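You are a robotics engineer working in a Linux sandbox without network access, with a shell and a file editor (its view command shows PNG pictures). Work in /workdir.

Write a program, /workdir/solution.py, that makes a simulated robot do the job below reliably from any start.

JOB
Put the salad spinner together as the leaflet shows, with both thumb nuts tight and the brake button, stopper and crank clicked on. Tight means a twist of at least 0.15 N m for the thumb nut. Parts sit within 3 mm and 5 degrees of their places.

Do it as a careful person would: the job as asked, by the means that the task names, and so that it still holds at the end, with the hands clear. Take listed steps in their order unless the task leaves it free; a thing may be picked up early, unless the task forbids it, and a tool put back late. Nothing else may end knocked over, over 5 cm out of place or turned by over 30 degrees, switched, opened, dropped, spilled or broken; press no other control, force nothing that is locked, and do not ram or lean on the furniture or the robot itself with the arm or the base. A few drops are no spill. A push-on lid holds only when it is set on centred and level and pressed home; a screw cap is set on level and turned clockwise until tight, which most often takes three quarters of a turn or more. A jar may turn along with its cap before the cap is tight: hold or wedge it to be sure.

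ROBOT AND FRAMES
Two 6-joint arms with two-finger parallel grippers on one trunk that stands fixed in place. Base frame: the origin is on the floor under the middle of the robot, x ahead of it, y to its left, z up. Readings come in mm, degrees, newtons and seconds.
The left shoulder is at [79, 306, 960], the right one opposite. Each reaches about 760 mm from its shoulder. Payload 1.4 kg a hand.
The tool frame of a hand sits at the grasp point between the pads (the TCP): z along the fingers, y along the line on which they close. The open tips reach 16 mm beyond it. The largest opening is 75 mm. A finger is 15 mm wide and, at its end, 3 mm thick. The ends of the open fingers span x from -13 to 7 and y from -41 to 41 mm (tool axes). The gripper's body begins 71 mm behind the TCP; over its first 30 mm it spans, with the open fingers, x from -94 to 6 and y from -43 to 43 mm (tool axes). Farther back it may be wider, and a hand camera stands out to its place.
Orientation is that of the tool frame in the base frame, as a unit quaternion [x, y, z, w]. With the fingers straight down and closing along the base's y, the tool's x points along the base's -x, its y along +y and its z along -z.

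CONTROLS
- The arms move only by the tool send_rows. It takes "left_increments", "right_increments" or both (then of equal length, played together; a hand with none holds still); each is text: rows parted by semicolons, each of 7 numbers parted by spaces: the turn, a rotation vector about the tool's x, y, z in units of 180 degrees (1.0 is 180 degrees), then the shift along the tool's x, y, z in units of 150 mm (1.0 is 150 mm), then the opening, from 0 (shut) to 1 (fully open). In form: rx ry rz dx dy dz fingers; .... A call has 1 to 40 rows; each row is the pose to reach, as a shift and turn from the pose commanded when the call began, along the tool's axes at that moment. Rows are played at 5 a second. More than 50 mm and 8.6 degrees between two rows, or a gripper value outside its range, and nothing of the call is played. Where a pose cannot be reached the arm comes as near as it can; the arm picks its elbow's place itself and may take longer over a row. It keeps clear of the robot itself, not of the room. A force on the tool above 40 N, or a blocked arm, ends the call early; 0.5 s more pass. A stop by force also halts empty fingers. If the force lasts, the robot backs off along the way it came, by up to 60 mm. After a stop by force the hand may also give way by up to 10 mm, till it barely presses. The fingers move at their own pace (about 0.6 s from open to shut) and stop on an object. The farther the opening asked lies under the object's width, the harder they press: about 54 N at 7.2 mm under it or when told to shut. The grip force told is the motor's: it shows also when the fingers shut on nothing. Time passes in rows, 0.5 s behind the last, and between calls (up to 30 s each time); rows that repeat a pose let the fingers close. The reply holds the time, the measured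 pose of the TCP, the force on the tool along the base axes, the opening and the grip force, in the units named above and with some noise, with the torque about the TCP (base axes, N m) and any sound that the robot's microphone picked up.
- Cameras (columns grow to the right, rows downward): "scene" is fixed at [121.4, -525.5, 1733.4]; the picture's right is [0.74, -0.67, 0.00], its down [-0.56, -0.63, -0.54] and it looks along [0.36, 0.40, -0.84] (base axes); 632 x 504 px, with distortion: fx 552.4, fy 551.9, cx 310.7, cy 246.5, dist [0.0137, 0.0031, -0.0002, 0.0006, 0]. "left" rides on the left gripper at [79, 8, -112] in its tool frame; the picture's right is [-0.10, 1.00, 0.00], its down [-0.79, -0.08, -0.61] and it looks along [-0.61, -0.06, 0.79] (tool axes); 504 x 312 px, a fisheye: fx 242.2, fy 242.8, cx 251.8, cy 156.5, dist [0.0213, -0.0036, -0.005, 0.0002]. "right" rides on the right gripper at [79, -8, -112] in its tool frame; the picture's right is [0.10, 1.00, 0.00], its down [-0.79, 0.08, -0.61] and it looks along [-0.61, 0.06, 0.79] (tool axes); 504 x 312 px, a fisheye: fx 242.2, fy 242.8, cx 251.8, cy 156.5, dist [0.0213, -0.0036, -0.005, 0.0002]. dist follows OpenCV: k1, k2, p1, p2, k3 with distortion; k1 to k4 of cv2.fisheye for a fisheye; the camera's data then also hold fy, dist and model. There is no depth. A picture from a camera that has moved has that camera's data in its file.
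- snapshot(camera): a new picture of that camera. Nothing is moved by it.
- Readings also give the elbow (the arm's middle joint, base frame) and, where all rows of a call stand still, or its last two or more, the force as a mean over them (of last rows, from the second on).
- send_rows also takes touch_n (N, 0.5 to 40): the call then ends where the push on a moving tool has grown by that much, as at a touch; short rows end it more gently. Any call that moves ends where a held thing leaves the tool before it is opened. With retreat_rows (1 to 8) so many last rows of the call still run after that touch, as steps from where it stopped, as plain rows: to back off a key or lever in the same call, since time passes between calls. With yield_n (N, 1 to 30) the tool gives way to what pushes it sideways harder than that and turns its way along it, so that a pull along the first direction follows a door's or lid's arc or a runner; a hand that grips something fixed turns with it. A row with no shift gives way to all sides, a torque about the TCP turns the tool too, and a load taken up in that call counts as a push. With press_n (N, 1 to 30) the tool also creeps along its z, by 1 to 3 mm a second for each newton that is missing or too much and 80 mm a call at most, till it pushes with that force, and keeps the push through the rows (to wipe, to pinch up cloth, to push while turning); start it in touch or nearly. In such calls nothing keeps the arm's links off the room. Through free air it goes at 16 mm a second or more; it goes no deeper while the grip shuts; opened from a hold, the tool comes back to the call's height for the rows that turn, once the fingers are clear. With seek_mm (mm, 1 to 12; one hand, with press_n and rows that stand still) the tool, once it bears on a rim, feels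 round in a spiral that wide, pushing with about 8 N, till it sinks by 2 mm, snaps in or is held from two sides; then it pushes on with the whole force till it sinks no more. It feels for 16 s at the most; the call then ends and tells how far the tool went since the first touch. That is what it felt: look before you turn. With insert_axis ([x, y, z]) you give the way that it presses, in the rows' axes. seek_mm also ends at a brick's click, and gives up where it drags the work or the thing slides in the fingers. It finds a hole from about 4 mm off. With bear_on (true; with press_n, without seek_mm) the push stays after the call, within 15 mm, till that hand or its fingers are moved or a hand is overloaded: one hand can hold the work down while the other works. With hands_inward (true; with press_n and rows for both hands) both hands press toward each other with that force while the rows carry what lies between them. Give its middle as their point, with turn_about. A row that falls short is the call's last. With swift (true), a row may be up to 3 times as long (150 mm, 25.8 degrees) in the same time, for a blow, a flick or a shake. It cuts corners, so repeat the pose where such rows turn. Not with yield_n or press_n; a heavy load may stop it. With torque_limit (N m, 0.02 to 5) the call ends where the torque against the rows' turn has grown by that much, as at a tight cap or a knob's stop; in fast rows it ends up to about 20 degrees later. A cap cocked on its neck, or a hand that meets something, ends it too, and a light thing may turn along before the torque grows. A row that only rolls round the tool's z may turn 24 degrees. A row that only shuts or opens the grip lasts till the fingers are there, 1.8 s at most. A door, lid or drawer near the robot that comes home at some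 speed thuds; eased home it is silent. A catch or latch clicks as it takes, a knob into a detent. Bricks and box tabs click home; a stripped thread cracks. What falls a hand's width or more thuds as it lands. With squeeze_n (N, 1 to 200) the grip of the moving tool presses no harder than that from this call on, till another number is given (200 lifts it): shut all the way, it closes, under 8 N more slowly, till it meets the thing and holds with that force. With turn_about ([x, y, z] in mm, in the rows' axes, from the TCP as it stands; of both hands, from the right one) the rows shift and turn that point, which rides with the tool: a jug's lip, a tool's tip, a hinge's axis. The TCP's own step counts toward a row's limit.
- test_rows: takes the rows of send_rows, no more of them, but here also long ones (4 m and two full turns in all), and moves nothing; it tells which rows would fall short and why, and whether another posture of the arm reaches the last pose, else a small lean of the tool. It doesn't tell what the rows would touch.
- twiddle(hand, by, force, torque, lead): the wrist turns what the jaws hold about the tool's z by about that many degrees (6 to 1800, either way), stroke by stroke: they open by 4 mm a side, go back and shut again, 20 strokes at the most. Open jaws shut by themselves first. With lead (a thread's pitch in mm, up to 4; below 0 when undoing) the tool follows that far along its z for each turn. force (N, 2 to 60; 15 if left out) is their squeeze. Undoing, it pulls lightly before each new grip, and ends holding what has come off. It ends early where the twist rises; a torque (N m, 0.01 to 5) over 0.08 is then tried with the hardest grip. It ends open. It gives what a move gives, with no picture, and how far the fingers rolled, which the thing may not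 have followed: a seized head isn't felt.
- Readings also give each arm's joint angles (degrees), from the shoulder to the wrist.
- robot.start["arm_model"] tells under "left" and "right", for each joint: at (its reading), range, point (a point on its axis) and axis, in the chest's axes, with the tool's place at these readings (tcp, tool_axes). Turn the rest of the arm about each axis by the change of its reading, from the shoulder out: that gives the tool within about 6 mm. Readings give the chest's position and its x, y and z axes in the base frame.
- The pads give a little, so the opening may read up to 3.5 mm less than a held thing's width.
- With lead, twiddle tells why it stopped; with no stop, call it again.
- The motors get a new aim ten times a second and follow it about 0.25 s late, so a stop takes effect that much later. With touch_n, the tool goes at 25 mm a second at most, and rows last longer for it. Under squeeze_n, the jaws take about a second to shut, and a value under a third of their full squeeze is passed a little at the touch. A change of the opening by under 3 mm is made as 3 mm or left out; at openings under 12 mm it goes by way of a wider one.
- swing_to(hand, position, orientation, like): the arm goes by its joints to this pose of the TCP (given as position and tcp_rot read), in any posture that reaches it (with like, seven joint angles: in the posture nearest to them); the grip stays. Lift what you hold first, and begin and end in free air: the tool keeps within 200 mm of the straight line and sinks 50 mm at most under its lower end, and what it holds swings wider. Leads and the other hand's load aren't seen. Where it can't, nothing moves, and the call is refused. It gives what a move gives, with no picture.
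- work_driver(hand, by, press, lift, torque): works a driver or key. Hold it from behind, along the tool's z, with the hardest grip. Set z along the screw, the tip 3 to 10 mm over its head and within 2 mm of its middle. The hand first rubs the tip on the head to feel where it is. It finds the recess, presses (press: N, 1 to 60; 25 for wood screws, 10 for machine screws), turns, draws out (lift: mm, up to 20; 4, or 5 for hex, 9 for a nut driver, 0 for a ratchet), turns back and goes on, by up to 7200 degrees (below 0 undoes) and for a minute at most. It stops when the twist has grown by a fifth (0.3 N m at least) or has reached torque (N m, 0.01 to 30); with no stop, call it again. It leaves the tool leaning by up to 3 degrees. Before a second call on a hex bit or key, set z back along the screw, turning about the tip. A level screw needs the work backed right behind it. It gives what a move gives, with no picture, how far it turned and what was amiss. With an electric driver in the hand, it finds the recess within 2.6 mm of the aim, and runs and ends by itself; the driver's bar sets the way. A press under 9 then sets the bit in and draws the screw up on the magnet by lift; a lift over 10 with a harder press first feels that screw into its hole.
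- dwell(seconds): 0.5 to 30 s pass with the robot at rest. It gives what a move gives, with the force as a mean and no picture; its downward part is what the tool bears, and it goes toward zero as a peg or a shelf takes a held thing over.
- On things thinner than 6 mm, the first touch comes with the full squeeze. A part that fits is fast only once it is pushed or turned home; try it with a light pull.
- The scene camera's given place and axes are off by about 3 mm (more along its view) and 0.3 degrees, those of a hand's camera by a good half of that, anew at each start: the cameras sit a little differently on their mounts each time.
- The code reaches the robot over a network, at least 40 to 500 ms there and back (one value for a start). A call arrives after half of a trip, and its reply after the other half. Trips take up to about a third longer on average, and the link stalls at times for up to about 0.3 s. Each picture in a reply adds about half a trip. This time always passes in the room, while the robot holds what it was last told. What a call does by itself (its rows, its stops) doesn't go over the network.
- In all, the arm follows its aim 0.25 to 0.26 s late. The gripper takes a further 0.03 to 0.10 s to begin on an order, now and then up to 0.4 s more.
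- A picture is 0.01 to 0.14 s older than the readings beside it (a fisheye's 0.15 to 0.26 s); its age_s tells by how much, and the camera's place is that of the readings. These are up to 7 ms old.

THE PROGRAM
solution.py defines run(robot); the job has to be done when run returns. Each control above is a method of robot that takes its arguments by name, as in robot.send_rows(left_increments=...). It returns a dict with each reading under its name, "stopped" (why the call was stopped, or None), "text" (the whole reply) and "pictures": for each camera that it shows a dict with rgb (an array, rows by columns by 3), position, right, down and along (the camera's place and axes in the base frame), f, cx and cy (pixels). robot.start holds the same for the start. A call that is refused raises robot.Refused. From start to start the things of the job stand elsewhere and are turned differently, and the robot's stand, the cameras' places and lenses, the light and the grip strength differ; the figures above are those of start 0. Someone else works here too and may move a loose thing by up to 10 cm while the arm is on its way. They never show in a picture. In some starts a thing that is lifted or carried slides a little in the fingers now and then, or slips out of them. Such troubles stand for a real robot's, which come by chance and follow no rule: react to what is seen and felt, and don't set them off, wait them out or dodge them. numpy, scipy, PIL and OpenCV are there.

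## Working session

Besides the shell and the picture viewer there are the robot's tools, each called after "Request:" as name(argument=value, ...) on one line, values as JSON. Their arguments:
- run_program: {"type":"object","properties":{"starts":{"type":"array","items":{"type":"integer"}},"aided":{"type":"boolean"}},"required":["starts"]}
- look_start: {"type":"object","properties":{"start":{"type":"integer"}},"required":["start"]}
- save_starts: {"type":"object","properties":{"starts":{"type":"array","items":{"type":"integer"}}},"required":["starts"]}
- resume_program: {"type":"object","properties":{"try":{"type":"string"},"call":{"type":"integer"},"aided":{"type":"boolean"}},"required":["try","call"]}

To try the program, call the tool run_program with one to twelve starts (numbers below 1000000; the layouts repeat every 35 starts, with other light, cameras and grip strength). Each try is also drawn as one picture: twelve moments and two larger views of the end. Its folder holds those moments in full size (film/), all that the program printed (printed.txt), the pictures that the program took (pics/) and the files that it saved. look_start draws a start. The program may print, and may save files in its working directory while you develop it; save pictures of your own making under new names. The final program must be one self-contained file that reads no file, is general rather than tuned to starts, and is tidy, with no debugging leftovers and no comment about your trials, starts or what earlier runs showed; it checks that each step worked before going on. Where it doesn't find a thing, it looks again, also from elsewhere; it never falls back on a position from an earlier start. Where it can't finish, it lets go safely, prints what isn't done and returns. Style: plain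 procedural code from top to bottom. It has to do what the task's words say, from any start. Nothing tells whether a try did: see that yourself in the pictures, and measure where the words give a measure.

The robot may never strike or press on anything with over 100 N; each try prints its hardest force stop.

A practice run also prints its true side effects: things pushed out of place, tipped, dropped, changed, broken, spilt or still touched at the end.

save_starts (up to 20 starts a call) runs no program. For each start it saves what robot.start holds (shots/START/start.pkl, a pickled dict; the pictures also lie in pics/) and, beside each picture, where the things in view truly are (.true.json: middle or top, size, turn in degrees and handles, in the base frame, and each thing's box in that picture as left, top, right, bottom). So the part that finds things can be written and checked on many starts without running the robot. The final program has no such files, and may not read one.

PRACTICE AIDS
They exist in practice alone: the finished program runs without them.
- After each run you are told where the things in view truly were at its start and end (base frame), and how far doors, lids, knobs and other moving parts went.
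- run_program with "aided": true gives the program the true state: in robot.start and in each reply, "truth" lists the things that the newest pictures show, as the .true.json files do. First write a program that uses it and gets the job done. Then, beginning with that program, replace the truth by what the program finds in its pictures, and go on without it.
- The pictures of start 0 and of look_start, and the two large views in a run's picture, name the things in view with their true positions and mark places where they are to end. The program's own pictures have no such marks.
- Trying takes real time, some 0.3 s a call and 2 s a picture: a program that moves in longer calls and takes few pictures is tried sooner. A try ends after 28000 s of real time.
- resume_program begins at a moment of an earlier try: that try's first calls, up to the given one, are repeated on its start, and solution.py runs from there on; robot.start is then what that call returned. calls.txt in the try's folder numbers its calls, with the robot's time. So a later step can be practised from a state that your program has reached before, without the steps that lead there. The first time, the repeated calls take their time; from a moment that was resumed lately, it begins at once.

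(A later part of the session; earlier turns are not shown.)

Request:
run_program(starts=[256,257,258,259,260,261,262,263,264,265,266,267], aided=true)

```text
start 256: the program ran to its end; ended at 2514 s after 980 calls; force stops 0; side effects: none; picture: runs/048_start256/film.png
truly, at the start (base frame, mm): spinner bowl middle [476.0, -16.0, 790.0], turned -88.0 degrees; spinner basket middle [491.0, 320.0, 792.0], turned -93.0 degrees; spinner lid middle [500.0, -236.0, 758.0], turned -94.0 degrees; yellow pinion middle [367.0, 361.0, 755.0], turned -93.0 degrees; blue idler gear middle [364.0, 291.0, 755.0], turned -93.0 degrees; white drive gear middle [360.0, 206.0, 766.0], turned -93.0 degrees; gear cover middle [485.0, 178.0, 753.0], turned -93.0 degrees; brake spring middle [329.0, -84.0, 753.0], turned 144.0 degrees; thumb nut middle [474.0, -381.0, 758.0], turned -94.0 degrees; thumb nut middle [416.0, -377.0, 758.0], turned -94.0 degrees; crank wheel middle [547.0, -386.0, 761.0], turned -94.0 degrees; brake button middle [369.0, -278.0, 754.0], turned -94.0 degrees; rinse stopper middle [365.0, -335.0, 754.0], turned -94.0 degrees; first spinner tray middle [442.0, 262.0, 748.0], turned -93.0 degrees; second spinner tray middle [469.0, -280.0, 747.0], turned -94.0 degrees
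truly, at the end (base frame, mm): spinner bowl middle [388.0, 45.0, 790.0], turned 62.0 degrees; spinner basket middle [382.0, 47.0, 798.0], turned -118.0 degrees; spinner lid middle [388.0, 44.0, 838.0], turned 63.0 degrees; white drive gear middle [407.0, 94.0, 850.0], turned -117.0 degrees; gear cover middle [393.0, 70.0, 843.0], turned 63.0 degrees; brake spring middle [358.0, -2.0, 847.0], turned -168.0 degrees; thumb nut middle [336.0, 57.0, 853.0], turned -53.0 degrees; thumb nut middle [417.0, 15.0, 853.0], turned -73.0 degrees; crank wheel middle [407.0, 94.0, 873.0], turned -59.0 degrees; brake button middle [357.0, -1.0, 854.0], turned -47.0 degrees; rinse stopper middle [448.0, 53.0, 845.0], turned -32.0 degrees; first spinner tray middle [442.0, 263.0, 748.0], turned -93.0 degrees; second spinner tray middle [469.0, -280.0, 747.0], turned -94.0 degrees
 980 all done; troubles: []

start 257: the program ran to its end; ended at 2181 s after 874 calls; force stops 0; side effects: none; picture: runs/048_start257/film.png
truly, at the start (base frame, mm): spinner bowl middle [517.0, 16.0, 790.0], turned -153.0 degrees; spinner basket middle [520.0, 383.0, 792.0], turned -88.0 degrees; spinner lid middle [539.0, -250.0, 758.0], turned -87.0 degrees; yellow pinion middle [393.0, 414.0, 755.0], turned -88.0 degrees; blue idler gear middle [395.0, 344.0, 755.0], turned -88.0 degrees; white drive gear middle [398.0, 259.0, 766.0], turned -88.0 degrees; gear cover middle [524.0, 241.0, 753.0], turned -88.0 degrees; brake spring middle [355.0, -98.0, 753.0], turned -105.0 degrees; thumb nut middle [532.0, -396.0, 758.0], turned -87.0 degrees; thumb nut middle [474.0, -400.0, 758.0], turned -87.0 degrees; crank wheel middle [605.0, -392.0, 761.0], turned -87.0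 degrees; brake button middle [415.0, -308.0, 754.0], turned -87.0 degrees; rinse stopper middle [418.0, -365.0, 754.0], turned -87.0 degrees; first spinner tray middle [476.0, 321.0, 748.0], turned -88.0 degrees; second spinner tray middle [514.0, -297.0, 747.0], turned -87.0 degrees
truly, at the end (base frame, mm): spinner bowl middle [407.0, 61.0, 790.0], turned -69.0 degrees; spinner basket middle [413.0, 63.0, 798.0], turned -129.0 degrees; spinner lid middle [407.0, 61.0, 838.0], turned -68.0 degrees; white drive gear middle [432.0, 12.0, 850.0], turned -123.0 degrees; gear cover middle [423.0, 37.0, 843.0], turned -68.0 degrees; brake spring middle [392.0, 112.0, 847.0], turned -82.0 degrees; thumb nut middle [365.0, 57.0, 853.0], turned -62.0 degrees; thumb nut middle [451.0, 91.0, 853.0], turned -59.0 degrees; crank wheel middle [432.0, 12.0, 873.0], turned -7.0 degrees; brake button middle [393.0, 113.0, 854.0], turned -20.0 degrees; rinse stopper middle [374.0, 9.0, 845.0], turned -36.0 degrees; first spinner tray middle [476.0, 321.0, 748.0], turned -88.0 degrees; second spinner tray middle [514.0, -297.0, 747.0], turned -87.0 degrees
 874 all done; troubles: []

start 258: the program ran to its end; ended at 2214 s after 904 calls; force stops 0; side effects: none; picture: runs/048_start258/film.png
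truly, at the start (base frame, mm): spinner bowl middle [439.0, -28.0, 790.0], turned 17.0 degrees; spinner basket middle [432.0, 330.0, 792.0], turned -88.0 degrees; spinner lid middle [449.0, -287.0, 758.0], turned -93.0 degrees; yellow pinion middle [305.0, 361.0, 755.0], turned -88.0 degrees; blue idler gear middle [307.0, 291.0, 755.0], turned -88.0 degrees; white drive gear middle [309.0, 206.0, 766.0], turned -88.0 degrees; gear cover middle [436.0, 188.0, 753.0], turned -88.0 degrees; brake spring middle [306.0, -211.0, 757.0], turned -120.0 degrees; thumb nut middle [426.0, -432.0, 758.0], turned -93.0 degrees; thumb nut middle [368.0, -429.0, 758.0], turned -93.0 degrees; crank wheel middle [499.0, -436.0, 761.0], turned -93.0 degrees; brake button middle [319.0, -332.0, 754.0], turned -93.0 degrees; rinse stopper middle [316.0, -388.0, 754.0], turned -93.0 degrees; second spinner tray middle [419.0, -332.0, 747.0], turned -93.0 degrees; first spinner tray middle [387.0, 268.0, 748.0], turned -88.0 degrees
truly, at the end (base frame, mm): spinner bowl middle [305.0, 1.0, 790.0], turned -49.0 degrees; spinner basket middle [309.0, 5.0, 798.0], turned -169.0 degrees; spinner lid middle [304.0, 1.0, 838.0], turned -49.0 degrees; white drive gear middle [344.0, -36.0, 850.0], turned -108.0 degrees; gear cover middle [326.0, -16.0, 843.0], turned -49.0 degrees; brake spring middle [273.0, 45.0, 847.0], turned -78.0 degrees; thumb nut middle [335.0, 44.0, 853.0], turned -45.0 degrees; thumb nut middle [266.0, -17.0, 853.0], turned -45.0 degrees; crank wheel middle [344.0, -36.0, 873.0], turned -50.0 degrees; brake button middle [273.0, 45.0, 854.0], turned -7.0 degrees; rinse stopper middle [290.0, -59.0, 845.0], turned -22.0 degrees; second spinner tray middle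 [419.0, -332.0, 747.0], turned -93.0 degrees; first spinner tray middle [387.0, 268.0, 748.0], turned -88.0 degrees; green napkin middle [571.0, 557.0, 757.0], its own corners [[652.0, 619.0, 741.0], [596.0, 518.0, 741.0], [578.0, 411.0, 741.0], [460.0, 639.0, 741.0]], 40% lying open
 904 all done; troubles: []

start 259: the program ran to its end; ended at 2656 s after 946 calls; force stops 0; side effects: none; picture: runs/048_start259/film.png
truly, at the start (base frame, mm): spinner bowl middle [555.0, -72.0, 790.0], turned -78.0 degrees; spinner basket middle [565.0, 260.0, 792.0], turned -88.0 degrees; spinner lid middle [608.0, -369.0, 758.0], turned -101.0 degrees; yellow pinion middle [438.0, 290.0, 755.0], turned -88.0 degrees; blue idler gear middle [440.0, 220.0, 755.0], turned -88.0 degrees; white drive gear middle [443.0, 136.0, 766.0], turned -88.0 degrees; gear cover middle [570.0, 118.0, 753.0], turned -88.0 degrees; brake spring middle [447.0, -207.0, 753.0], turned -85.0 degrees; thumb nut middle [566.0, -510.0, 758.0], turned -101.0 degrees; thumb nut middle [509.0, -499.0, 758.0], turned -101.0 degrees; crank wheel middle [638.0, -523.0, 761.0], turned -101.0 degrees; brake button middle [473.0, -396.0, 754.0], turned -101.0 degrees; rinse stopper middle [463.0, -452.0, 754.0], turned -101.0 degrees; first spinner tray middle [521.0, 198.0, 748.0], turned -88.0 degrees; second spinner tray middle [573.0, -409.0, 747.0], turned -101.0 degrees
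truly, at the end (base frame, mm): spinner bowl middle [439.0, -39.0, 790.0], turned -125.0 degrees; spinner basket middle [444.0, -42.0, 798.0], turned -125.0 degrees; spinner lid middle [438.0, -39.0, 838.0], turned -125.0 degrees; white drive gear middle [413.0, -86.0, 850.0], turned -132.0 degrees; gear cover middle [427.0, -64.0, 843.0], turned -125.0 degrees; brake spring middle [474.0, 2.0, 847.0], turned -63.0 degrees; thumb nut middle [488.0, -59.0, 853.0], turned -84.0 degrees; thumb nut middle [412.0, -6.0, 853.0], turned -82.0 degrees; crank wheel middle [413.0, -86.0, 873.0], turned -59.0 degrees; brake button middle [474.0, 2.0, 854.0], turned -47.0 degrees; rinse stopper middle [377.0, -40.0, 845.0], turned -31.0 degrees; second spinner tray middle [572.0, -409.0, 747.0], turned -101.0 degrees; first spinner tray middle [521.0, 199.0, 748.0], turned -88.0 degrees
 946 all done; troubles: []

start 260: the program ran to its end; ended at 2175 s after 879 calls; force stops 0; side effects: none; picture: runs/048_start260/film.png
truly, at the start (base frame, mm): spinner bowl middle [471.0, -9.0, 790.0], turned 90.0 degrees; spinner basket middle [516.0, 328.0, 792.0], turned -89.0 degrees; spinner lid middle [518.0, -276.0, 758.0], turned -91.0 degrees; yellow pinion middle [390.0, 360.0, 755.0], turned -89.0 degrees; blue idler gear middle [391.0, 290.0, 755.0], turned -89.0 degrees; white drive gear middle [393.0, 205.0, 766.0], turned -89.0 degrees; gear cover middle [520.0, 186.0, 753.0], turned -89.0 degrees; brake spring middle [471.0, -146.0, 753.0], turned 140.0 degrees; thumb nut middle [500.0, -422.0, 758.0], turned -91.0 degrees; thumb nut middle [442.0, -421.0, 758.0], turned -91.0 degrees; crank wheel middle [573.0, -423.0, 761.0], turned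 -91.0 degrees; brake button middle [390.0, -325.0, 754.0], turned -91.0 degrees; rinse stopper middle [389.0, -382.0, 754.0], turned -91.0 degrees; second spinner tray middle [490.0, -322.0, 747.0], turned -91.0 degrees; first spinner tray middle [472.0, 267.0, 748.0], turned -89.0 degrees
truly, at the end (base frame, mm): spinner bowl middle [392.0, 4.0, 790.0], turned 40.0 degrees; spinner basket middle [388.0, 9.0, 798.0], turned -140.0 degrees; spinner lid middle [391.0, 4.0, 838.0], turned 40.0 degrees; white drive gear middle [429.0, 44.0, 850.0], turned -138.0 degrees; gear cover middle [408.0, 27.0, 843.0], turned 40.0 degrees; thumb nut middle [348.0, 36.0, 853.0], turned -60.0 degrees; thumb nut middle [407.0, -34.0, 853.0], turned -65.0 degrees; crank wheel middle [429.0, 44.0, 873.0], turned -19.0 degrees; brake button middle [346.0, -26.0, 854.0], turned -35.0 degrees; rinse stopper middle [451.0, -11.0, 845.0], turned -37.0 degrees; second spinner tray middle [489.0, -322.0, 747.0], turned -91.0 degrees; first spinner tray middle [472.0, 267.0, 748.0], turned -89.0 degrees
 879 all done; troubles: [ 825 trouble: the crank isnt where it was]

start 261: the program ran to its end; ended at 2074 s after 895 calls; force stops 0; side effects: none; picture: runs/048_start261/film.png
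truly, at the start (base frame, mm): spinner bowl middle [411.0, -64.0, 790.0], turned -87.0 degrees; spinner basket middle [538.0, 282.0, 792.0], turned -93.0 degrees; spinner lid middle [525.0, -320.0, 758.0], turned -90.0 degrees; yellow pinion middle [414.0, 324.0, 755.0], turned -93.0 degrees; blue idler gear middle [410.0, 254.0, 755.0], turned -93.0 degrees; white drive gear middle [406.0, 169.0, 766.0], turned -93.0 degrees; gear cover middle [530.0, 140.0, 753.0], turned -93.0 degrees; brake spring middle [586.0, -153.0, 753.0], turned 161.0 degrees; thumb nut middle [510.0, -466.0, 758.0], turned -90.0 degrees; thumb nut middle [452.0, -467.0, 758.0], turned -90.0 degrees; crank wheel middle [583.0, -466.0, 761.0], turned -90.0 degrees; brake button middle [398.0, -372.0, 754.0], turned -90.0 degrees; rinse stopper middle [398.0, -429.0, 754.0], turned -90.0 degrees; second spinner tray middle [498.0, -366.0, 747.0], turned -90.0 degrees; first spinner tray middle [489.0, 225.0, 748.0], turned -93.0 degrees
truly, at the end (base frame, mm): spinner bowl middle [395.0, -4.0, 790.0], turned -2.0 degrees; spinner basket middle [395.0, 2.0, 798.0], turned -122.0 degrees; spinner lid middle [396.0, -5.0, 838.0], turned -3.0 degrees; gear cover middle [422.0, 1.0, 843.0], turned -3.0 degrees; brake spring middle [342.0, 3.0, 847.0], turned -173.0 degrees; thumb nut middle [382.0, -44.0, 853.0], turned -68.0 degrees; thumb nut middle [386.0, 48.0, 853.0], turned -39.0 degrees; crank wheel middle [450.0, -1.0, 873.0], turned -2.0 degrees; brake button middle [342.0, 4.0, 854.0], turned -28.0 degrees; rinse stopper middle [429.0, -57.0, 845.0], turned -17.0 degrees; second spinner tray middle [497.0, -366.0, 747.0], turned -90.0 degrees; first spinner tray middle [489.0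, 225.0, 748.0], turned -93.0 degrees
 895 all done; troubles: []

start 262: the program ran to its end; ended at 2132 s after 871 calls; force stops 0; side effects: none; picture: runs/048_start262/film.png
truly, at the start (base frame, mm): spinner bowl middle [371.0, -36.0, 790.0], turned -17.0 degrees; spinner basket middle [446.0, 345.0, 792.0], turned -90.0 degrees; spinner lid middle [464.0, -277.0, 758.0], turned -88.0 degrees; yellow pinion middle [320.0, 380.0, 755.0], turned -90.0 degrees; blue idler gear middle [320.0, 310.0, 755.0], turned -90.0 degrees; white drive gear middle [320.0, 225.0, 766.0], turned -90.0 degrees; gear cover middle [446.0, 203.0, 753.0], turned -90.0 degrees; brake spring middle [278.0, -183.0, 753.0], turned -123.0 degrees; thumb nut middle [453.0, -423.0, 758.0], turned -88.0 degrees; thumb nut middle [395.0, -425.0, 758.0], turned -88.0 degrees; crank wheel middle [525.0, -421.0, 761.0], turned -88.0 degrees; brake button middle [338.0, -332.0, 754.0], turned -88.0 degrees; rinse stopper middle [339.0, -389.0, 754.0], turned -88.0 degrees; second spinner tray middle [437.0, -324.0, 747.0], turned -88.0 degrees; first spinner tray middle [400.0, 285.0, 748.0], turned -90.0 degrees
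truly, at the end (base frame, mm): spinner bowl middle [370.0, -36.0, 790.0], turned -19.0 degrees; spinner basket middle [371.0, -30.0, 798.0], turned -140.0 degrees; spinner lid middle [369.0, -37.0, 838.0], turned -19.0 degrees; gear cover middle [397.0, -39.0, 843.0], turned -19.0 degrees; brake spring middle [321.0, -14.0, 847.0], turned -68.0 degrees; thumb nut middle [375.0, 16.0, 853.0], turned -60.0 degrees; thumb nut middle [345.0, -71.0, 853.0], turned -69.0 degrees; crank wheel middle [423.0, -49.0, 873.0], turned -18.0 degrees; brake button middle [320.0, -13.0, 854.0], turned -62.0 degrees; rinse stopper middle [387.0, -96.0, 845.0], turned -33.0 degrees; first spinner tray middle [400.0, 286.0, 748.0], turned -90.0 degrees; second spinner tray middle [437.0, -324.0, 747.0], turned -88.0 degrees; green napkin middle [571.0, 557.0, 757.0], its own corners [[652.0, 619.0, 741.0], [596.0, 518.0, 741.0], [578.0, 411.0, 741.0], [460.0, 639.0, 741.0]], 40% lying open
 871 all done; troubles: []

start 263: the program ran to its end; ended at 2130 s after 916 calls; force stops 0; side effects: none; picture: runs/048_start263/film.png
truly, at the start (base frame, mm): spinner bowl middle [427.0, -169.0, 790.0], turned 172.0 degrees; spinner basket middle [417.0, 204.0, 792.0], turned -91.0 degrees; spinner lid middle [472.0, -394.0, 758.0], turned -92.0 degrees; yellow pinion middle [291.0, 241.0, 755.0], turned -91.0 degrees; blue idler gear middle [290.0, 171.0, 755.0], turned -91.0 degrees; white drive gear middle [289.0, 86.0, 766.0], turned -91.0 degrees; gear cover middle [415.0, 62.0, 753.0], turned -91.0 degrees; brake spring middle [288.0, -267.0, 753.0], turned 84.0 degrees; thumb nut middle [452.0, -539.0, 758.0], turned -92.0 degrees; thumb nut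 middle [394.0, -538.0, 758.0], turned -92.0 degrees; crank wheel middle [525.0, -542.0, 761.0], turned -92.0 degrees; brake button middle [343.0, -441.0, 754.0], turned -92.0 degrees; rinse stopper middle [342.0, -498.0, 754.0], turned -92.0 degrees; second spinner tray middle [443.0, -439.0, 747.0], turned -92.0 degrees; first spinner tray middle [370.0, 145.0, 748.0], turned -91.0 degrees; salad spinner leaflet middle [694.0, -50.0, 873.0], turned -88.0 degrees
truly, at the end (base frame, mm): spinner bowl middle [318.0, -70.0, 790.0], turned -172.0 degrees; spinner basket middle [319.0, -76.0, 798.0], turned -112.0 degrees; spinner lid middle [318.0, -70.0, 838.0], turned -173.0 degrees; white drive gear middle [265.0, -83.0, 850.0], turned -112.0 degrees; gear cover middle [291.0, -79.0, 843.0], turned -173.0 degrees; brake spring middle [372.0, -69.0, 847.0], turned 167.0 degrees; thumb nut middle [324.0, -29.0, 853.0], turned -36.0 degrees; thumb nut middle [336.0, -120.0, 853.0], turned -48.0 degrees; crank wheel middle [265.0, -83.0, 873.0], turned 7.0 degrees; brake button middle [372.0, -69.0, 854.0], turned -26.0 degrees; rinse stopper middle [276.0, -25.0, 845.0], turned 6.0 degrees; second spinner tray middle [443.0, -439.0, 747.0], turned -92.0 degrees; first spinner tray middle [370.0, 145.0, 748.0], turned -91.0 degrees; green napkin middle [571.0, 407.0, 757.0], its own corners [[652.0, 469.0, 741.0], [596.0, 368.0, 741.0], [578.0, 261.0, 741.0], [460.0, 489.0, 741.0]], 40% lying open
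 916 all done; troubles: []

start 264: the program ran to its end; ended at 1977 s after 871 calls; force stops 0; side effects: none; picture: runs/048_start264/film.png
truly, at the start (base frame, mm): spinner bowl middle [478.0, -144.0, 790.0], turned -90.0 degrees; spinner basket middle [514.0, 174.0, 792.0], turned -86.0 degrees; spinner lid middle [523.0, -454.0, 758.0], turned -88.0 degrees; yellow pinion middle [386.0, 201.0, 755.0], turned -86.0 degrees; blue idler gear middle [391.0, 131.0, 755.0], turned -86.0 degrees; white drive gear middle [396.0, 46.0, 766.0], turned -86.0 degrees; gear cover middle [523.0, 33.0, 753.0], turned -86.0 degrees; brake spring middle [377.0, -276.0, 753.0], turned -158.0 degrees; thumb nut middle [512.0, -600.0, 758.0], turned -88.0 degrees; thumb nut middle [454.0, -602.0, 758.0], turned -88.0 degrees; crank wheel middle [585.0, -598.0, 761.0], turned -88.0 degrees; brake button middle [397.0, -509.0, 754.0], turned -88.0 degrees; rinse stopper middle [399.0, -566.0, 754.0], turned -88.0 degrees; second spinner tray middle [497.0, -501.0, 747.0], turned -88.0 degrees; first spinner tray middle [472.0, 111.0, 748.0], turned -86.0 degrees
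truly, at the end (base frame, mm): spinner bowl middle [387.0, -111.0, 790.0], turned -151.0 degrees; spinner basket middle [390.0, -116.0, 798.0], turned -151.0 degrees; spinner lid middle [386.0, -111.0, 838.0], turned -152.0 degrees; yellow pinion middle [390.0, -116.0, 839.0], turned -151.0 degrees; blue idler gear middle [370.0, -127.0, 839.0], turned -101.0 degrees; white drive gear middle [342.0, -141.0, 850.0], turned -97.0 degrees; gear cover middle [365.0, -128.0, 843.0], turned -152.0 degrees; thumb nut middle [378.0, -70.0, 853.0], turned -70.0 degrees; thumb nut middle [422.0, -151.0, 853.0], turned -60.0 degrees; crank wheel middle [342.0, -141.0, 873.0], turned -32.0 degrees; brake button middle [437.0, -91.0, 854.0], turned -31.0 degrees; rinse stopper middle [331.0, -84.0, 845.0], turned -31.0 degrees; second spinner tray middle [496.0, -500.0, 747.0], turned -88.0 degrees; first spinner tray middle [472.0, 111.0, 748.0], turned -86.0 degrees; green napkin middle [621.0, 407.0, 757.0], its own corners [[702.0, 469.0, 741.0], [646.0, 368.0, 741.0], [628.0, 261.0, 741.0], [510.0, 489.0, 741.0]], 40% lying open
 871 all done; troubles: []

start 265: the program ran to its end; ended at 2035 s after 885 calls; force stops 0; side effects: none; picture: runs/048_start265/film.png
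truly, at the start (base frame, mm): spinner bowl middle [447.0, -109.0, 790.0], turned 18.0 degrees; spinner basket middle [463.0, 256.0, 792.0], turned -90.0 degrees; spinner lid middle [498.0, -388.0, 758.0], turned -95.0 degrees; yellow pinion middle [337.0, 290.0, 755.0], turned -90.0 degrees; blue idler gear middle [338.0, 220.0, 755.0], turned -90.0 degrees; white drive gear middle [338.0, 135.0, 766.0], turned -90.0 degrees; gear cover middle [464.0, 114.0, 753.0], turned -90.0 degrees; brake spring middle [299.0, -326.0, 753.0], turned 24.0 degrees; thumb nut middle [470.0, -532.0, 758.0], turned -95.0 degrees; thumb nut middle [412.0, -527.0, 758.0], turned -95.0 degrees; crank wheel middle [542.0, -538.0, 761.0], turned -95.0 degrees; brake button middle [366.0, -428.0, 754.0], turned -95.0 degrees; rinse stopper middle [361.0, -484.0, 754.0], turned -95.0 degrees; first spinner tray middle [418.0, 196.0, 748.0], turned -90.0 degrees; second spinner tray middle [466.0, -431.0, 747.0], turned -95.0 degrees
truly, at the end (base frame, mm): spinner bowl middle [364.0, -48.0, 790.0], turned 35.0 degrees; spinner basket middle [361.0, -43.0, 798.0], turned -142.0 degrees; spinner lid middle [364.0, -49.0, 838.0], turned 36.0 degrees; gear cover middle [383.0, -27.0, 843.0], turned 36.0 degrees; thumb nut middle [377.0, -88.0, 853.0], turned -53.0 degrees; thumb nut middle [324.0, -13.0, 853.0], turned -51.0 degrees; crank wheel middle [404.0, -13.0, 873.0], turned -25.0 degrees; brake button middle [316.0, -75.0, 854.0], turned -29.0 degrees; rinse stopper middle [422.0, -68.0, 845.0], turned -28.0 degrees; second spinner tray middle [466.0, -431.0, 747.0], turned -95.0 degrees; first spinner tray middle [418.0, 196.0, 748.0], turned -90.0 degrees; green napkin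 middle [621.0, 457.0, 757.0], its own corners [[702.0, 519.0, 741.0], [646.0, 418.0, 741.0], [628.0, 311.0, 741.0], [510.0, 539.0, 741.0]], 40% lying open
 885 all done; troubles: []

start 266: the program ran to its end; ended at 2009 s after 855 calls; force stops 0; side effects: none; picture: runs/048_start266/film.png
truly, at the start (base frame, mm): spinner bowl middle [456.0, -85.0, 790.0], turned 165.0 degrees; spinner basket middle [496.0, 245.0, 792.0], turned -90.0 degrees; spinner lid middle [494.0, -366.0, 758.0], turned -88.0 degrees; yellow pinion middle [370.0, 280.0, 755.0], turned -90.0 degrees; blue idler gear middle [370.0, 210.0, 755.0], turned -90.0 degrees; white drive gear middle [370.0, 125.0, 766.0], turned -90.0 degrees; gear cover middle [496.0, 103.0, 753.0], turned -90.0 degrees; brake spring middle [461.0, -223.0, 753.0], turned -150.0 degrees; thumb nut middle [483.0, -512.0, 758.0], turned -88.0 degrees; thumb nut middle [425.0, -514.0, 758.0], turned -88.0 degrees; crank wheel middle [556.0, -510.0, 761.0], turned -88.0 degrees; brake button middle [368.0, -421.0, 754.0], turned -88.0 degrees; rinse stopper middle [370.0, -478.0, 754.0], turned -88.0 degrees; second spinner tray middle [467.0, -413.0, 747.0], turned -88.0 degrees; first spinner tray middle [450.0, 185.0, 748.0], turned -90.0 degrees
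truly, at the end (base frame, mm): spinner bowl middle [369.0, -51.0, 790.0], turned 166.0 degrees; spinner basket middle [367.0, -57.0, 798.0], turned -133.0 degrees; spinner lid middle [368.0, -52.0, 838.0], turned 166.0 degrees; white drive gear middle [314.0, -45.0, 850.0], turned -127.0 degrees; gear cover middle [340.0, -52.0, 843.0], turned 166.0 degrees; brake spring middle [419.0, -71.0, 847.0], turned -135.0 degrees; thumb nut middle [389.0, -16.0, 853.0], turned -51.0 degrees; thumb nut middle [367.0, -105.0, 853.0], turned -49.0 degrees; crank wheel middle [314.0, -45.0, 873.0], turned -15.0 degrees; brake button middle [419.0, -71.0, 854.0], turned -43.0 degrees; rinse stopper middle [345.0, 5.0, 845.0], turned -12.0 degrees; second spinner tray middle [467.0, -413.0, 747.0], turned -88.0 degrees; first spinner tray middle [450.0, 185.0, 748.0], turned -90.0 degrees; green napkin middle [621.0, 457.0, 757.0], its own corners [[702.0, 519.0, 741.0], [646.0, 418.0, 741.0], [628.0, 311.0, 741.0], [510.0, 539.0, 741.0]], 40% lying open
 855 all done; troubles: []

start 267: the program ran to its end; ended at 2218 s after 951 calls; force stops 0; side effects: none; picture: runs/048_start267/film.png
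truly, at the start (base frame, mm): spinner bowl middle [533.0, -6.0, 790.0], turned 102.0 degrees; spinner basket middle [614.0, 335.0, 792.0], turned -91.0 degrees; spinner lid middle [581.0, -288.0, 758.0], turned -88.0 degrees; yellow pinion middle [488.0, 372.0, 755.0], turned -91.0 degrees; blue idler gear middle [487.0, 302.0, 755.0], turned -91.0 degrees; white drive gear middle [486.0, 217.0, 766.0], turned -91.0 degrees; gear cover middle [612.0, 193.0, 753.0], turned -91.0 degrees; brake spring middle [409.0, -213.0, 753.0], turned 66.0 degrees; thumb nut middle [570.0, -435.0, 758.0], turned -88.0 degrees; thumb nut middle [512.0, -437.0, 758.0], turned -88.0 degrees; crank wheel middle [643.0, -432.0, 761.0], turned -88.0 degrees; brake button middle [455.0, -344.0, 754.0], turned -88.0 degrees; rinse stopper middle [457.0, -401.0, 754.0], turned -88.0 degrees; second spinner tray middle [555.0, -335.0, 747.0], turned -88.0 degrees; first spinner tray middle [567.0, 276.0, 748.0], turned -91.0 degrees
truly, at the end (base frame, mm): spinner bowl middle [458.0, -59.0, 790.0], turned -165.0 degrees; spinner basket middle [459.0, -65.0, 798.0], turned -164.0 degrees; spinner lid middle [457.0, -60.0, 838.0], turned -165.0 degrees; yellow pinion middle [459.0, -65.0, 839.0], turned -104.0 degrees; blue idler gear middle [437.0, -72.0, 839.0], turned -77.0 degrees; white drive gear middle [406.0, -80.0, 850.0], turned -110.0 degrees; gear cover middle [432.0, -74.0, 843.0], turned -165.0 degrees; thumb nut middle [482.0, -107.0, 853.0], turned -73.0 degrees; thumb nut middle [459.0, -18.0, 853.0], turned -54.0 degrees; crank wheel middle [406.0, -80.0, 873.0], turned -44.0 degrees; brake button middle [511.0, -52.0, 854.0], turned -41.0 degrees; rinse stopper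 middle [410.0, -21.0, 845.0], turned -16.0 degrees; second spinner tray middle [554.0, -335.0, 747.0], turned -88.0 degrees; first spinner tray middle [567.0, 277.0, 748.0], turned -91.0 degrees
 951 all done; troubles: [ 824 trouble: the button isnt where it was]
```

```bash
cd /workdir; for d in runs/048_*; do echo "-- $d"; grep -h -E "thread|rises|tight after|trouble|check (spring|basket)|SLIP" $d/out.txt | cut -c1-130; done | head -150
```

```text
-- runs/048_start256
 140   check basket left q0.81 [-1.5 -1.   0.1 -0.5  0.1 -0. ] R[0.6 0.9 1.0 y-180 t0]
 370   thread q0.76 across 1.2 along 0.5 tilt 0.5 [-1.1 -0.5 -0.3  0.1  0.5 -0.1] R[-0.0 -0.1 -1.0 y-94 t0]
 566   tight after 2190.0
 602   thread q0.48 across 0.9 along 0.9 tilt 0.8 [-0.8 -1.   0.1 -0.5  0.6 -0.2] R[-0.5 -0.9 -1.0 y-108 t0]
 605   rises 3.4 3.5 R[0.4 -0.4 -1.0 y-108 t0]
 801   tight after 2190.0
 843   check spring left q0.90 [-0.   0.4 -0.  -0.  -0.   0. ] R[0.2 -0.9 -3.0 y129 t0]
 980 all done; troubles: []
-- runs/048_start257
 119   check basket left q0.92 [-1.9 -2.5 -0.5 -0.6  0.1  0. ] R[-0.4 -0.5 1.0 y-61 t0]
 335   thread q0.92 across 0.9 along 1.9 tilt 1.2 [-1.5 -1.3  0.4  0.8 -0.8 -1.1] R[-0.1 0.4 -1.0 y31 t0]
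 520   tight after 2190.0
 551   thread q0.87 across 1.3 along 0.4 tilt 0.2 [-0.9 -0.9 -0.6  0.1  0.2  0. ] R[0.3 0.2 -1.0 y33 t0]
 735   tight after 2200.0
 773   check spring left q0.76 [-1.7  0.2 -0.  -0.  -0.   0. ] R[0.4 -0.7 -3.0 y-14 t0]
 874 all done; troubles: []
-- runs/048_start258
 119   check basket left q0.72 [-0.7 -1.  -3.9  0.8  0.5 -0. ] R[0.9 0.0 1.0 y-120 t0]
 344   thread q0.90 across 1.3 along 0.8 tilt 0.4 [-0.2 -1.5 -0.   0.1 -0.3 -0.2] R[0.2 0.2 -1.0 y26 t0]
 540   tight after 2190.0
 572   thread q0.83 across 1.0 along 0.7 tilt 1.0 [-0.6 -1.   0.  -0.7 -0.7  0. ] R[0.7 0.1 -1.0 y26 t0]
 757   tight after 2190.0
 793   check spring left q0.90 [-0.1  0.  -0.  -0.  -0.   0. ] R[-0.2 0.8 -3.0 y-30 t0]
 904 all done; troubles: []
-- runs/048_start259
 118   check basket right q0.87 [ 0.5  1.6 -3.4  0.1 -0.3 -0. ] R[-0.7 -1.0 1.0 y0 t0]
 345   thread q0.94 across 1.2 along 1.1 tilt 0.2 [-0.8 -1.4  0.1 -0.1  0.1 -0.6] R[-0.1 0.2 -1.0 y63 t0]
 562   tight after 2190.0
 594   thread q0.94 across 0.8 along 1.7 tilt 0.5 [-1.2 -1.3  0.8 -0.3  0.4  0.4] R[-0.2 -0.2 -1.0 y79 t0]
 797   tight after 2215.0
 834   check spring left q0.90 [-1.4  1.3 -0.  -0.  -0.   0. ] R[-0.2 -0.3 -3.0 y62 t0]
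 946 all done; troubles: []
-- runs/048_start260
 115   check basket left q0.94 [-2.9 -2.2  2.2 -0.9  0.2 -0. ] R[-0.1 -0.6 1.0 y180 t0]
 314   thread q0.70 across 1.5 along 0.5 tilt 0.7 [-0.7 -0.6 -1.3  0.1  0.7  0.3] R[-0.2 -0.2 -2.0 y-77 t0]
 499   tight after 2195.0
 533   thread q0.71 across 1.1 along 3.2 tilt 0.5 [-0.4 -1.1  3.1 -0.5 -0.1  0.3] R[-0.1 -0.7 3.0 y-76 t0]
 713   tight after 2190.0
 748   check spring right q0.90 [ 0.1  0.6  0.  -0.   0.   0. ] R[0.0 0.1 -3.0 y125 t0]
 825 trouble: the crank isnt where it was
 879 all done; troubles: [ 825 trouble: the crank isnt where it was]
-- runs/048_start261
 123   check basket left q0.90 [-2.1 -1.  -0.2 -0.4  0.1  0. ] R[-0.9 -0.3 1.0 y-120 t0]
 333   thread q0.94 across 1.1 along 1.5 tilt 0.6 [ 0.8 -0.  -1.8 -0.6  0.1 -0.1] R[-0.3 0.4 -1.0 y-14 t0]
 519   tight after 2195.0
 551   thread q0.84 across 1.1 along 2.2 tilt 0.0 [ 0.7  0.  -2.3 -0.   0.   0.1] R[-0.1 0.3 -1.0 y-30 t0]
 739   tight after 2215.0
 776   check spring left q0.90 [ 0.  -0.6  0.   0.   0.  -0. ] R[-0.2 -0.2 -3.0 y-171 t0]
 895 all done; troubles: []
-- runs/048_start262
  92   check basket right q0.78 [-0.3  0.2  0.7  0.4 -0.2  0. ] R[0.2 0.0 1.0 y-120 t0]
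 313   thread q0.48 across 1.1 along 1.2 tilt 0.4 [ 1.3 -0.3 -0.9  0.1  0.4 -0.4] R[0.3 -0.5 -1.0 y-15 t0]
 316   rises 4.7 4.4 R[-0.0 0.4 -1.0 y-15 t0]
 506   tight after 2190.0
 537   thread q0.77 across 0.8 along 1.7 tilt 0.1 [ 0.4 -0.  -1.8  0.   0.1  0.3] R[0.2 -0.5 -1.0 y-13 t0]
 725   tight after 2220.0
 761   check spring right q0.62 [-1.8 -0.2 -0.   0.  -0.  -0. ] R[-0.1 0.4 -3.0 y-49 t0]
 871 all done; troubles: []
-- runs/048_start263
 133   check basket right q0.85 [-3.7 -0.4 -0.6 -0.   0.1  0. ] R[1.2 -0.4 1.0 y61 t0]
 363   thread q0.89 across 1.0 along 2.8 tilt 0.4 [ 1.  -0.1 -2.8  0.4  0.1  0.4] R[-0.3 0.4 -1.0 y149 t0]
 544   tight after 2190.0
 575   thread q0.69 across 0.8 along 0.1 tilt 0.9 [ 0.2 -0.7 -0.2  0.9  0.3 -0.4] R[0.1 -0.1 -1.0 y164 t0]
 760   tight after 2190.0
 809   check spring right q0.75 [ 0.6  0.7  0.  -0.   0.   0. ] R[-0.6 0.4 -3.0 y-21 t0]
 916 all done; troubles: []
-- runs/048_start264
 114   check basket right q0.86 [ 0.6  0.1 -0.5  0.2 -0.1  0. ] R[-0.3 -1.3 1.0 y-1 t0]
 343   thread q0.88 across 1.3 along 2.7 tilt 0.2 [ 1.1 -0.1 -2.8  0.2  0.1 -0.1] R[-1.0 -0.2 -1.0 y121 t0]
 524   tight after 2190.0
 556   thread q0.85 across 0.8 along 0.9 tilt 0.4 [ 0.5 -0.4 -1.  -0.3 -0.3 -0.8] R[-0.2 0.6 -1.0 y121 t0]
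 739   tight after 2215.0
 772   check spring right q0.90 [-1.4 -1.4 -0.   0.  -0.  -0. ] R[-0.3 0.9 -3.0 y21 t0]
 871 all done; troubles: []
-- runs/048_start265
 116   check basket right q0.88 [-1.3 -1.   3.2  0.3 -0.1  0. ] R[-0.4 -0.7 1.0 y-177 t0]
 342   thread q0.94 across 1.3 along 1.0 tilt 0.4 [-0.5 -0.2 -1.6 -0.   0.4 -0.4] R[-0.4 -0.1 -1.0 y-64 t0]
 523   tight after 2195.0
 556   thread q0.87 across 1.3 along 1.1 tilt 0.5 [ 0.  -0.5 -1.6 -0.5 -0.1  0.1] R[0.3 0.3 -1.0 y-63 t0]
 741   tight after 2195.0
 778   check spring right q0.67 [ 0.3  0.2  0.  -0.   0.   0. ] R[-0.8 -0.9 -3.0 y40 t0]
 885 all done; troubles: []
-- runs/048_start266
 115   check basket right q0.87 [-1.5 -0.9  0.6  0.1 -0.2 -0. ] R[-0.3 -0.2 1.0 y60 t0]
 319   thread q0.65 across 0.7 along 0.6 tilt 0.6 [-0.2 -0.  -0.9 -0.2  0.6 -0.1] R[-0.1 0.3 -1.0 y167 t0]
 499   tight after 2190.0
 530   thread q0.90 across 0.5 along 0.3 tilt 0.2 [-0.2 -0.1 -0.5  0.2  0.1 -0.4] R[0.3 -0.3 -1.0 y168 t0]
 715   tight after 2200.0
 750   check spring right q0.90 [-0.3 -0.3 -0.   0.  -0.  -0. ] R[-0.1 -0.2 -3.0 y59 t0]
 855 all done; troubles: []
-- runs/048_start267
 115   check basket right q0.82 [-0.1 -0.3 -1.2  0.1 -0.  -0. ] R[0.6 -0.2 1.0 y0 t0]
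 335   thread q0.88 across 0.7 along 1.8 tilt 0.4 [-1.2 -1.2  0.9 -0.3  0.2  0.4] R[-0.9 -0.6 -1.0 y119 t0]
 521   tight after 2190.0
 555   thread q0.88 across 0.9 along 1.9 tilt 1.4 [-1.5 -1.4  0.8 -1.2  0.6 -0. ] R[0.3 0.2 -1.0 y136 t0]
 748   tight after 2195.0
 820   check spring right q0.90 [-3.5 -1.9 -0.   0.  -0.   0. ] R[1.0 0.7 -3.0 y-119 t0]
 824 trouble: the button isnt where it was
 951 all done; troubles: [ 824 trouble: the button isnt where it was]
```

```bash
cd /workdir/dev; cat k.py c.py s.py
```

```text
import math

import cv2
import numpy as np
from scipy import ndimage
from scipy.spatial import ConvexHull
from scipy.spatial.transform import Rotation

# ---------------------------------------------------------------- poses

DOWN = np.diag([-1.0, 1.0, -1.0])
UP = np.array([0.0, 0.0, 1.0])


def rot(axis, degrees):
    c, s = math.cos(math.radians(degrees)), math.sin(math.radians(degrees))
    if axis == "x":
        return np.array([[1, 0, 0], [0, c, -s], [0, s, c]])
    if axis == "y":
        return np.array([[c, 0, s], [0, 1, 0], [-s, 0, c]])
    return np.array([[c, -s, 0], [s, c, 0], [0, 0, 1]])


def pose(point=(0, 0, 0), axes=None):
    T = np.eye(4)
    T[:3, 3] = point
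    if axes is not None:
        T[:3, :3] = axes
    return T


def inverse(T):
    return pose(-T[:3, :3].T @ T[:3, 3], T[:3, :3].T)


def apply(T, points):
    return np.asarray(points, float) @ T[:3, :3].T + T[:3, 3]


def turn_matrix(vector):
    return cv2.Rodrigues(np.radians(np.asarray(vector, float)))[0]


def turn_vector(axes):
    return Rotation.from_matrix(axes).as_rotvec(degrees=True)


def shifted(T, shift):
    return pose(shift) @ T


def nudged(T, step):
    """T shifted by step[:3] and turned about its own origin by step[3:], in its parent's axes."""
    return pose(T[:3, 3] + step[:3], turn_matrix(step[3:]) @ T[:3, :3])


def difference(A, B):
    """The step that nudges B to A."""
    return np.r_[A[:3, 3] - B[:3, 3], turn_vector(A[:3, :3] @ B[:3, :3].T)]


def wrap(degrees):
    return (degrees + 180.0) % 360.0 - 180.0


def bearing(vector):
    return math.degrees(math.atan2(vector[1], vector[0]))


def apart(A, B):
    """The level distance between two poses."""
    return math.hypot(*(A - B)[:2, 3])


def hand_axes(heading, tilt, lean=0.0):
    """Fingers down, pointing by tilt toward heading and by lean to the left of it, with the camera behind them."""
    return rot("z", heading) @ rot("x", lean) @ rot("y", -tilt) @ DOWN


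# ---------------------------------------------------------------- arm geometry

ARM_BASE = {"left": np.array([60.0, 300.0, 960.0]), "right": np.array([60.0, -300.0, 960.0])}
LINKS = np.array([[0, 0, 0], [20, 0, 0], [0, 0, 264], [245, 0, 60], [0, 0, -74], [0, 0, 0]], float)
JOINT_AXES = "zyyyxz"
TCP_IN_WRIST = pose([-44.0, 0.0, -166.3], DOWN)
JOINT_LOW = np.array([-148.0, -88.0, -88.0, -178.0, -88.0, -118.0])
JOINT_HIGH = np.array([148.0, 118.0, 85.0, -2.0, 88.0, 118.0])


def joints_of(reply, hand):
    """The six joint readings, counted about the base's axes from the arm's square posture."""
    a = reply[hand + "_joint angles"]
    side = 1.0 if hand == "right" else -1.0
    return np.array([side * a[0], a[1], a[3] - 90.0, a[4] - 90.0, side * (90.0 - a[5]), -side * a[6]])


def chain(hand, q):
    """The TCP's pose, and a point on each joint's axis with that axis."""
    point, axes, points, spins = ARM_BASE[hand], np.eye(3), [], []
    for link, name, angle in zip(LINKS, JOINT_AXES, q):
        point = point + axes @ link
        points.append(point)
        spins.append(axes[:, "xyz".index(name)])
        axes = axes @ rot(name, angle)
    return pose(point, axes) @ TCP_IN_WRIST, np.array(points), np.array(spins)


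def forward(hand, q):
    return chain(hand, q)[0]


def jacobian(hand, q):
    """Shift (mm) and turn (degrees) of the TCP for one degree of each joint."""
    T, points, spins = chain(hand, q)
    return np.vstack([np.radians(np.cross(spins, T[:3, 3] - points)).T, spins.T])


def solve_joints(hand, T):
    """The elbow-up joint angles for a pose of the TCP, or for an array of poses; NaN beyond the arm's length."""
    wrist = T @ inverse(TCP_IN_WRIST)
    x, y, z = np.moveaxis(wrist[..., :3, 3] - ARM_BASE[hand], -1, 0)
    swing = np.arctan2(y, x)
    c, s = np.cos(swing)[..., None], np.sin(swing)[..., None]
    ahead, across = c * wrist[..., 0, :3] + s * wrist[..., 1, :3], c * wrist[..., 1, :3] - s * wrist[..., 0, :3]
    pitch = np.arctan2(ahead[..., 2], wrist[..., 2, 2])
    side, roll = -np.arcsin(np.clip(across[..., 2], -1, 1)), np.arctan2(across[..., 0], across[..., 1])
    out, up = np.hypot(x, y) - 20.0 + 74.0 * np.sin(pitch), z + 74.0 * np.cos(pitch)
    upper, fore = 264.0, math.hypot(245.0, 60.0)
    cosine = (out ** 2 + up ** 2 - upper ** 2 - fore ** 2) / (2 * upper * fore)
    bend = np.arccos(np.where(np.abs(cosine) < 1, cosine, np.nan))
    shoulder = np.arctan2(out, up) - np.arctan2(fore * np.sin(bend), upper + fore * np.cos(bend))
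    elbow = bend - math.atan2(245.0, 60.0)
    return np.degrees(np.stack([swing, shoulder, elbow, pitch - shoulder - elbow, side, roll], -1))


# ---------------------------------------------------------------- cameras

def camera_pose(picture):
    axes = np.column_stack([picture["right"], picture["down"], picture["along"]]).astype(float)
    u, _, vt = np.linalg.svd(axes)
    return pose(picture["position"], u @ vt)


def lens_curve(picture, angle):
    k, a2 = picture["dist"], angle * angle
    return angle * (1 + a2 * (k[0] + a2 * (k[1] + a2 * (k[2] + a2 * k[3]))))


def project(picture, points):
    """Pixels of points given in a hand camera's axes."""
    points = np.asarray(points, float)
    side = np.maximum(np.hypot(points[..., 0], points[..., 1]), 1e-9)
    scale = lens_curve(picture, np.minimum(np.arctan2(side, points[..., 2]), 1.5)) / side
    return np.stack([picture["cx"] + picture["f"] * scale * points[..., 0],
                     picture["cy"] + picture["fy"] * scale * points[..., 1]], -1)


def sight_lines(picture, pixels):
    """Unit directions of pixels, in a hand camera's axes."""
    pixels = np.asarray(pixels, float)
    x, y = (pixels[..., 0] - picture["cx"]) / picture["f"], (pixels[..., 1] - picture["cy"]) / picture["fy"]
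    radius = np.maximum(np.hypot(x, y), 1e-9)
    table = np.linspace(0, 1.5, 300)
    angle = np.interp(radius, lens_curve(picture, table), table)
    return np.stack([np.sin(angle) * x / radius, np.sin(angle) * y / radius, np.cos(angle)], -1)


# ---------------------------------------------------------------- solid models

def circle(radius, x=0.0, y=0.0):
    angles = np.linspace(0, 2 * math.pi, 24 if radius < 8 else 36 if radius < 30 else 96, endpoint=False)
    return np.column_stack([x + radius * np.cos(angles), y + radius * np.sin(angles)])


def rounded_box(x0, x1, y0, y1, near=0.0, far=None):
    """A rectangle's outline, with the corners at x0 rounded by near and those at x1 by far."""
    far = near if far is None else far
    points = []
    for k, (x, y, radius) in enumerate([(x1, y1, far), (x0, y1, near), (x0, y0, near), (x1, y0, far)]):
        middle = np.array([x - radius * (1 if k in (0, 3) else -1), y - radius * (1 if k < 2 else -1)])
        for angle in np.radians(90 * k + np.linspace(0, 90, 7 if radius else 1)):
            points.append(middle + radius * np.array([math.cos(angle), math.sin(angle)]))
    return np.array(points)


def solid(colour, outline, bottom, top, upper_outline=None, edges="so"):
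    """An upright convex solid.

    Edges to fit: s its silhouette, t that without its foot, o the rim of its top, m a mere mark at its top;
    k if they are key to the thing's turn.
    """
    upper_outline = outline if upper_outline is None else upper_outline
    n = len(outline)
    low, high = np.c_[outline, np.full(n, bottom)], np.c_[upper_outline, np.full(n, top)]
    normals = np.vstack([np.cross(np.roll(low, -1, 0) - low, high - low), UP, -UP])
    normals /= np.linalg.norm(normals, axis=1, keepdims=True)
    offsets = np.r_[np.sum(normals[:n] * low, 1), top, -bottom]
    index = np.arange(n)
    starts, ends = np.vstack([high, low, low]), np.vstack([np.roll(high, -1, 0), np.roll(low, -1, 0), high])
    faces = np.vstack([np.c_[index, np.full(n, n)], np.c_[index, np.full(n, n + 1)], np.c_[index, np.roll(index, 1)]])
    counts = np.maximum(1, np.round(np.linalg.norm(ends - starts, axis=1) / 4.0)).astype(int)
    counts[n:2 * n] *= "t" not in edges
    edge = np.repeat(np.arange(3 * n), counts)
    share = np.concatenate([(np.arange(count) + 0.5) / count for count in counts])
    return {"colour": colour, "edges": edges, "normals": normals, "offsets": offsets,
            "corners": np.vstack([low, high]), "middle": high.mean(0) - UP * min(1.0, (top - bottom) / 2),
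            "points": starts[edge] + (ends - starts)[edge] * share[:, None], "along": (ends - starts)[edge],
            "faces": faces[edge], "on_rim": edge < n}


def moved(piece, T):
    """A solid taken to the pose T."""
    normals = piece["normals"] @ T[:3, :3].T
    return dict(piece, normals=normals, offsets=piece["offsets"] + normals @ T[:3, 3], along=piece["along"] @ T[:3, :3].T,
                **{key: apply(T, piece[key]) for key in ("corners", "middle", "points")})


def screen(corners):
    """A convex piece of the gripper, which only hides things."""
    planes = ConvexHull(corners).equations
    return {"colour": "hand", "edges": "", "normals": planes[:, :3], "offsets": -planes[:, 3],
            "corners": np.array(corners, float)}


def finger_solids(side):
    tip = [(x, y, z) for x, y, z in [(7, -1, 18), (7, 3.5, 18), (-4, -1, 18), (-4, 3.5, 18),
                                     (9, -1, -4), (9, 7.5, -4), (-24, -1, -4), (-24, 5, -4)]]
    root = tip[4:] + [(10, 25, -53), (10, 25, -70), (10, -1, -70), (-94, -1, -70), (-94, 12, -70), (-50, -1, -28)]
    return [screen([(x, side * y, z) for x, y, z in piece]) for piece in (tip, root)]


FINGERS = {side: finger_solids(side) for side in (-1, 1)}
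PALM = [screen([(x, y, z) for x in (-94, 10) for y in (-62, 62) for z in (-150, -63)])]


def first_hits(scene, lines):
    """For sight lines from the camera: the depth of the first solid met, its colour and its number."""
    depth, number = np.full(len(lines), np.inf), np.full(len(lines), -1)
    colours = []
    for solids, T in scene:
        eye, local = inverse(T)[:3, 3], lines @ T[:3, :3]
        for piece in solids:
            colours.append(piece["colour"])
            if "m" in piece["edges"]:
                continue
            middle = piece["corners"].mean(0)
            reach = np.sum((piece["corners"] - middle) ** 2, 1).max()
            near = np.flatnonzero(np.sum((middle - eye) ** 2) - (local @ (middle - eye)) ** 2 < reach)
            slope = local[near] @ piece["normals"].T
            slope[slope == 0] = 1e-12
            crossing = (piece["offsets"] - piece["normals"] @ eye) / slope
            enter = np.where(slope < 0, crossing, 0).max(1, initial=0)
            leave = np.where(slope > 0, crossing, np.inf).min(1, initial=np.inf)
            hit = (enter < leave) & (enter < depth[near])
            depth[near[hit]], number[near[hit]] = enter[hit], len(colours) - 1
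    return depth, np.array(colours + [""])[number], number


def visible_edges(picture, solids, T, others):
    """Sample points on the edges of a model that the camera sees; T and the others' poses are in its axes."""
    eye = inverse(T)[:3, 3]
    found = {"point": [], "out": [], "crease": [], "colour": [], "source": []}
    for k, piece in enumerate(solids):
        if not piece["edges"]:
            continue
        facing = (piece["normals"] @ eye > piece["offsets"])[piece["faces"]]
        silhouette = (facing[:, 0] != facing[:, 1]) & bool({"s", "t"} & set(piece["edges"]))
        crease = piece["on_rim"] & facing[:, 1] & (("m" in piece["edges"]) | (facing[:, 0] & ("o" in piece["edges"])))
        chosen = np.flatnonzero(silhouette | crease)
        out = np.cross(piece["points"][chosen] - eye, piece["along"][chosen])
        middle = np.where(crease[chosen, None], piece["points"][piece["on_rim"]].mean(0), piece["middle"])
        out *= np.sign(np.sum(out * (piece["points"][chosen] - middle), 1))[:, None]
        found["point"].append(piece["points"][chosen])
        found["out"].append(out / np.maximum(np.linalg.norm(out, axis=1, keepdims=True), 1e-9))
        found["crease"].append(crease[chosen])
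        found["colour"].append(np.full(len(chosen), piece["colour"], dtype="U8"))
        found["source"].append(np.c_[np.full(len(chosen), k), chosen])
    found = {key: np.concatenate(value) for key, value in found.items()}
    seen = apply(T, found["point"])
    distance = np.linalg.norm(seen, axis=1)
    pixel = project(picture, seen)
    normal = project(picture, seen + 0.2 * found["out"] @ T[:3, :3].T) - pixel
    normal /= np.maximum(np.linalg.norm(normal, axis=1, keepdims=True), 1e-9)
    probes = np.concatenate([pixel + step * normal for step in (-2.0, -0.5, 0.5, 2.5)])
    depth, colour, number = (a.reshape(4, -1) for a in first_hits([(solids, T)] + others, sight_lines(picture, probes)))
    height, width = picture["rgb"].shape[:2]
    good = np.all((pixel > 3) & (pixel < (width - 4, height - 4)), 1) & (seen[:, 2] > 0.46 * distance)
    good &= (depth[2] > distance - 3) & ~np.any((colour == "hand") & (depth < distance + 12), 0)
    good &= found["crease"] | ((colour[1] == found["colour"]) & (colour[2] != found["colour"]) & (colour[3] != found["colour"]))
    good &= ~found["crease"] | ((depth[0] > distance - 6) & (depth[3] > distance - 6))
    found.update(pixel=pixel, normal=normal, behind=colour[3])
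    return {key: value[good] for key, value in found.items()}
```

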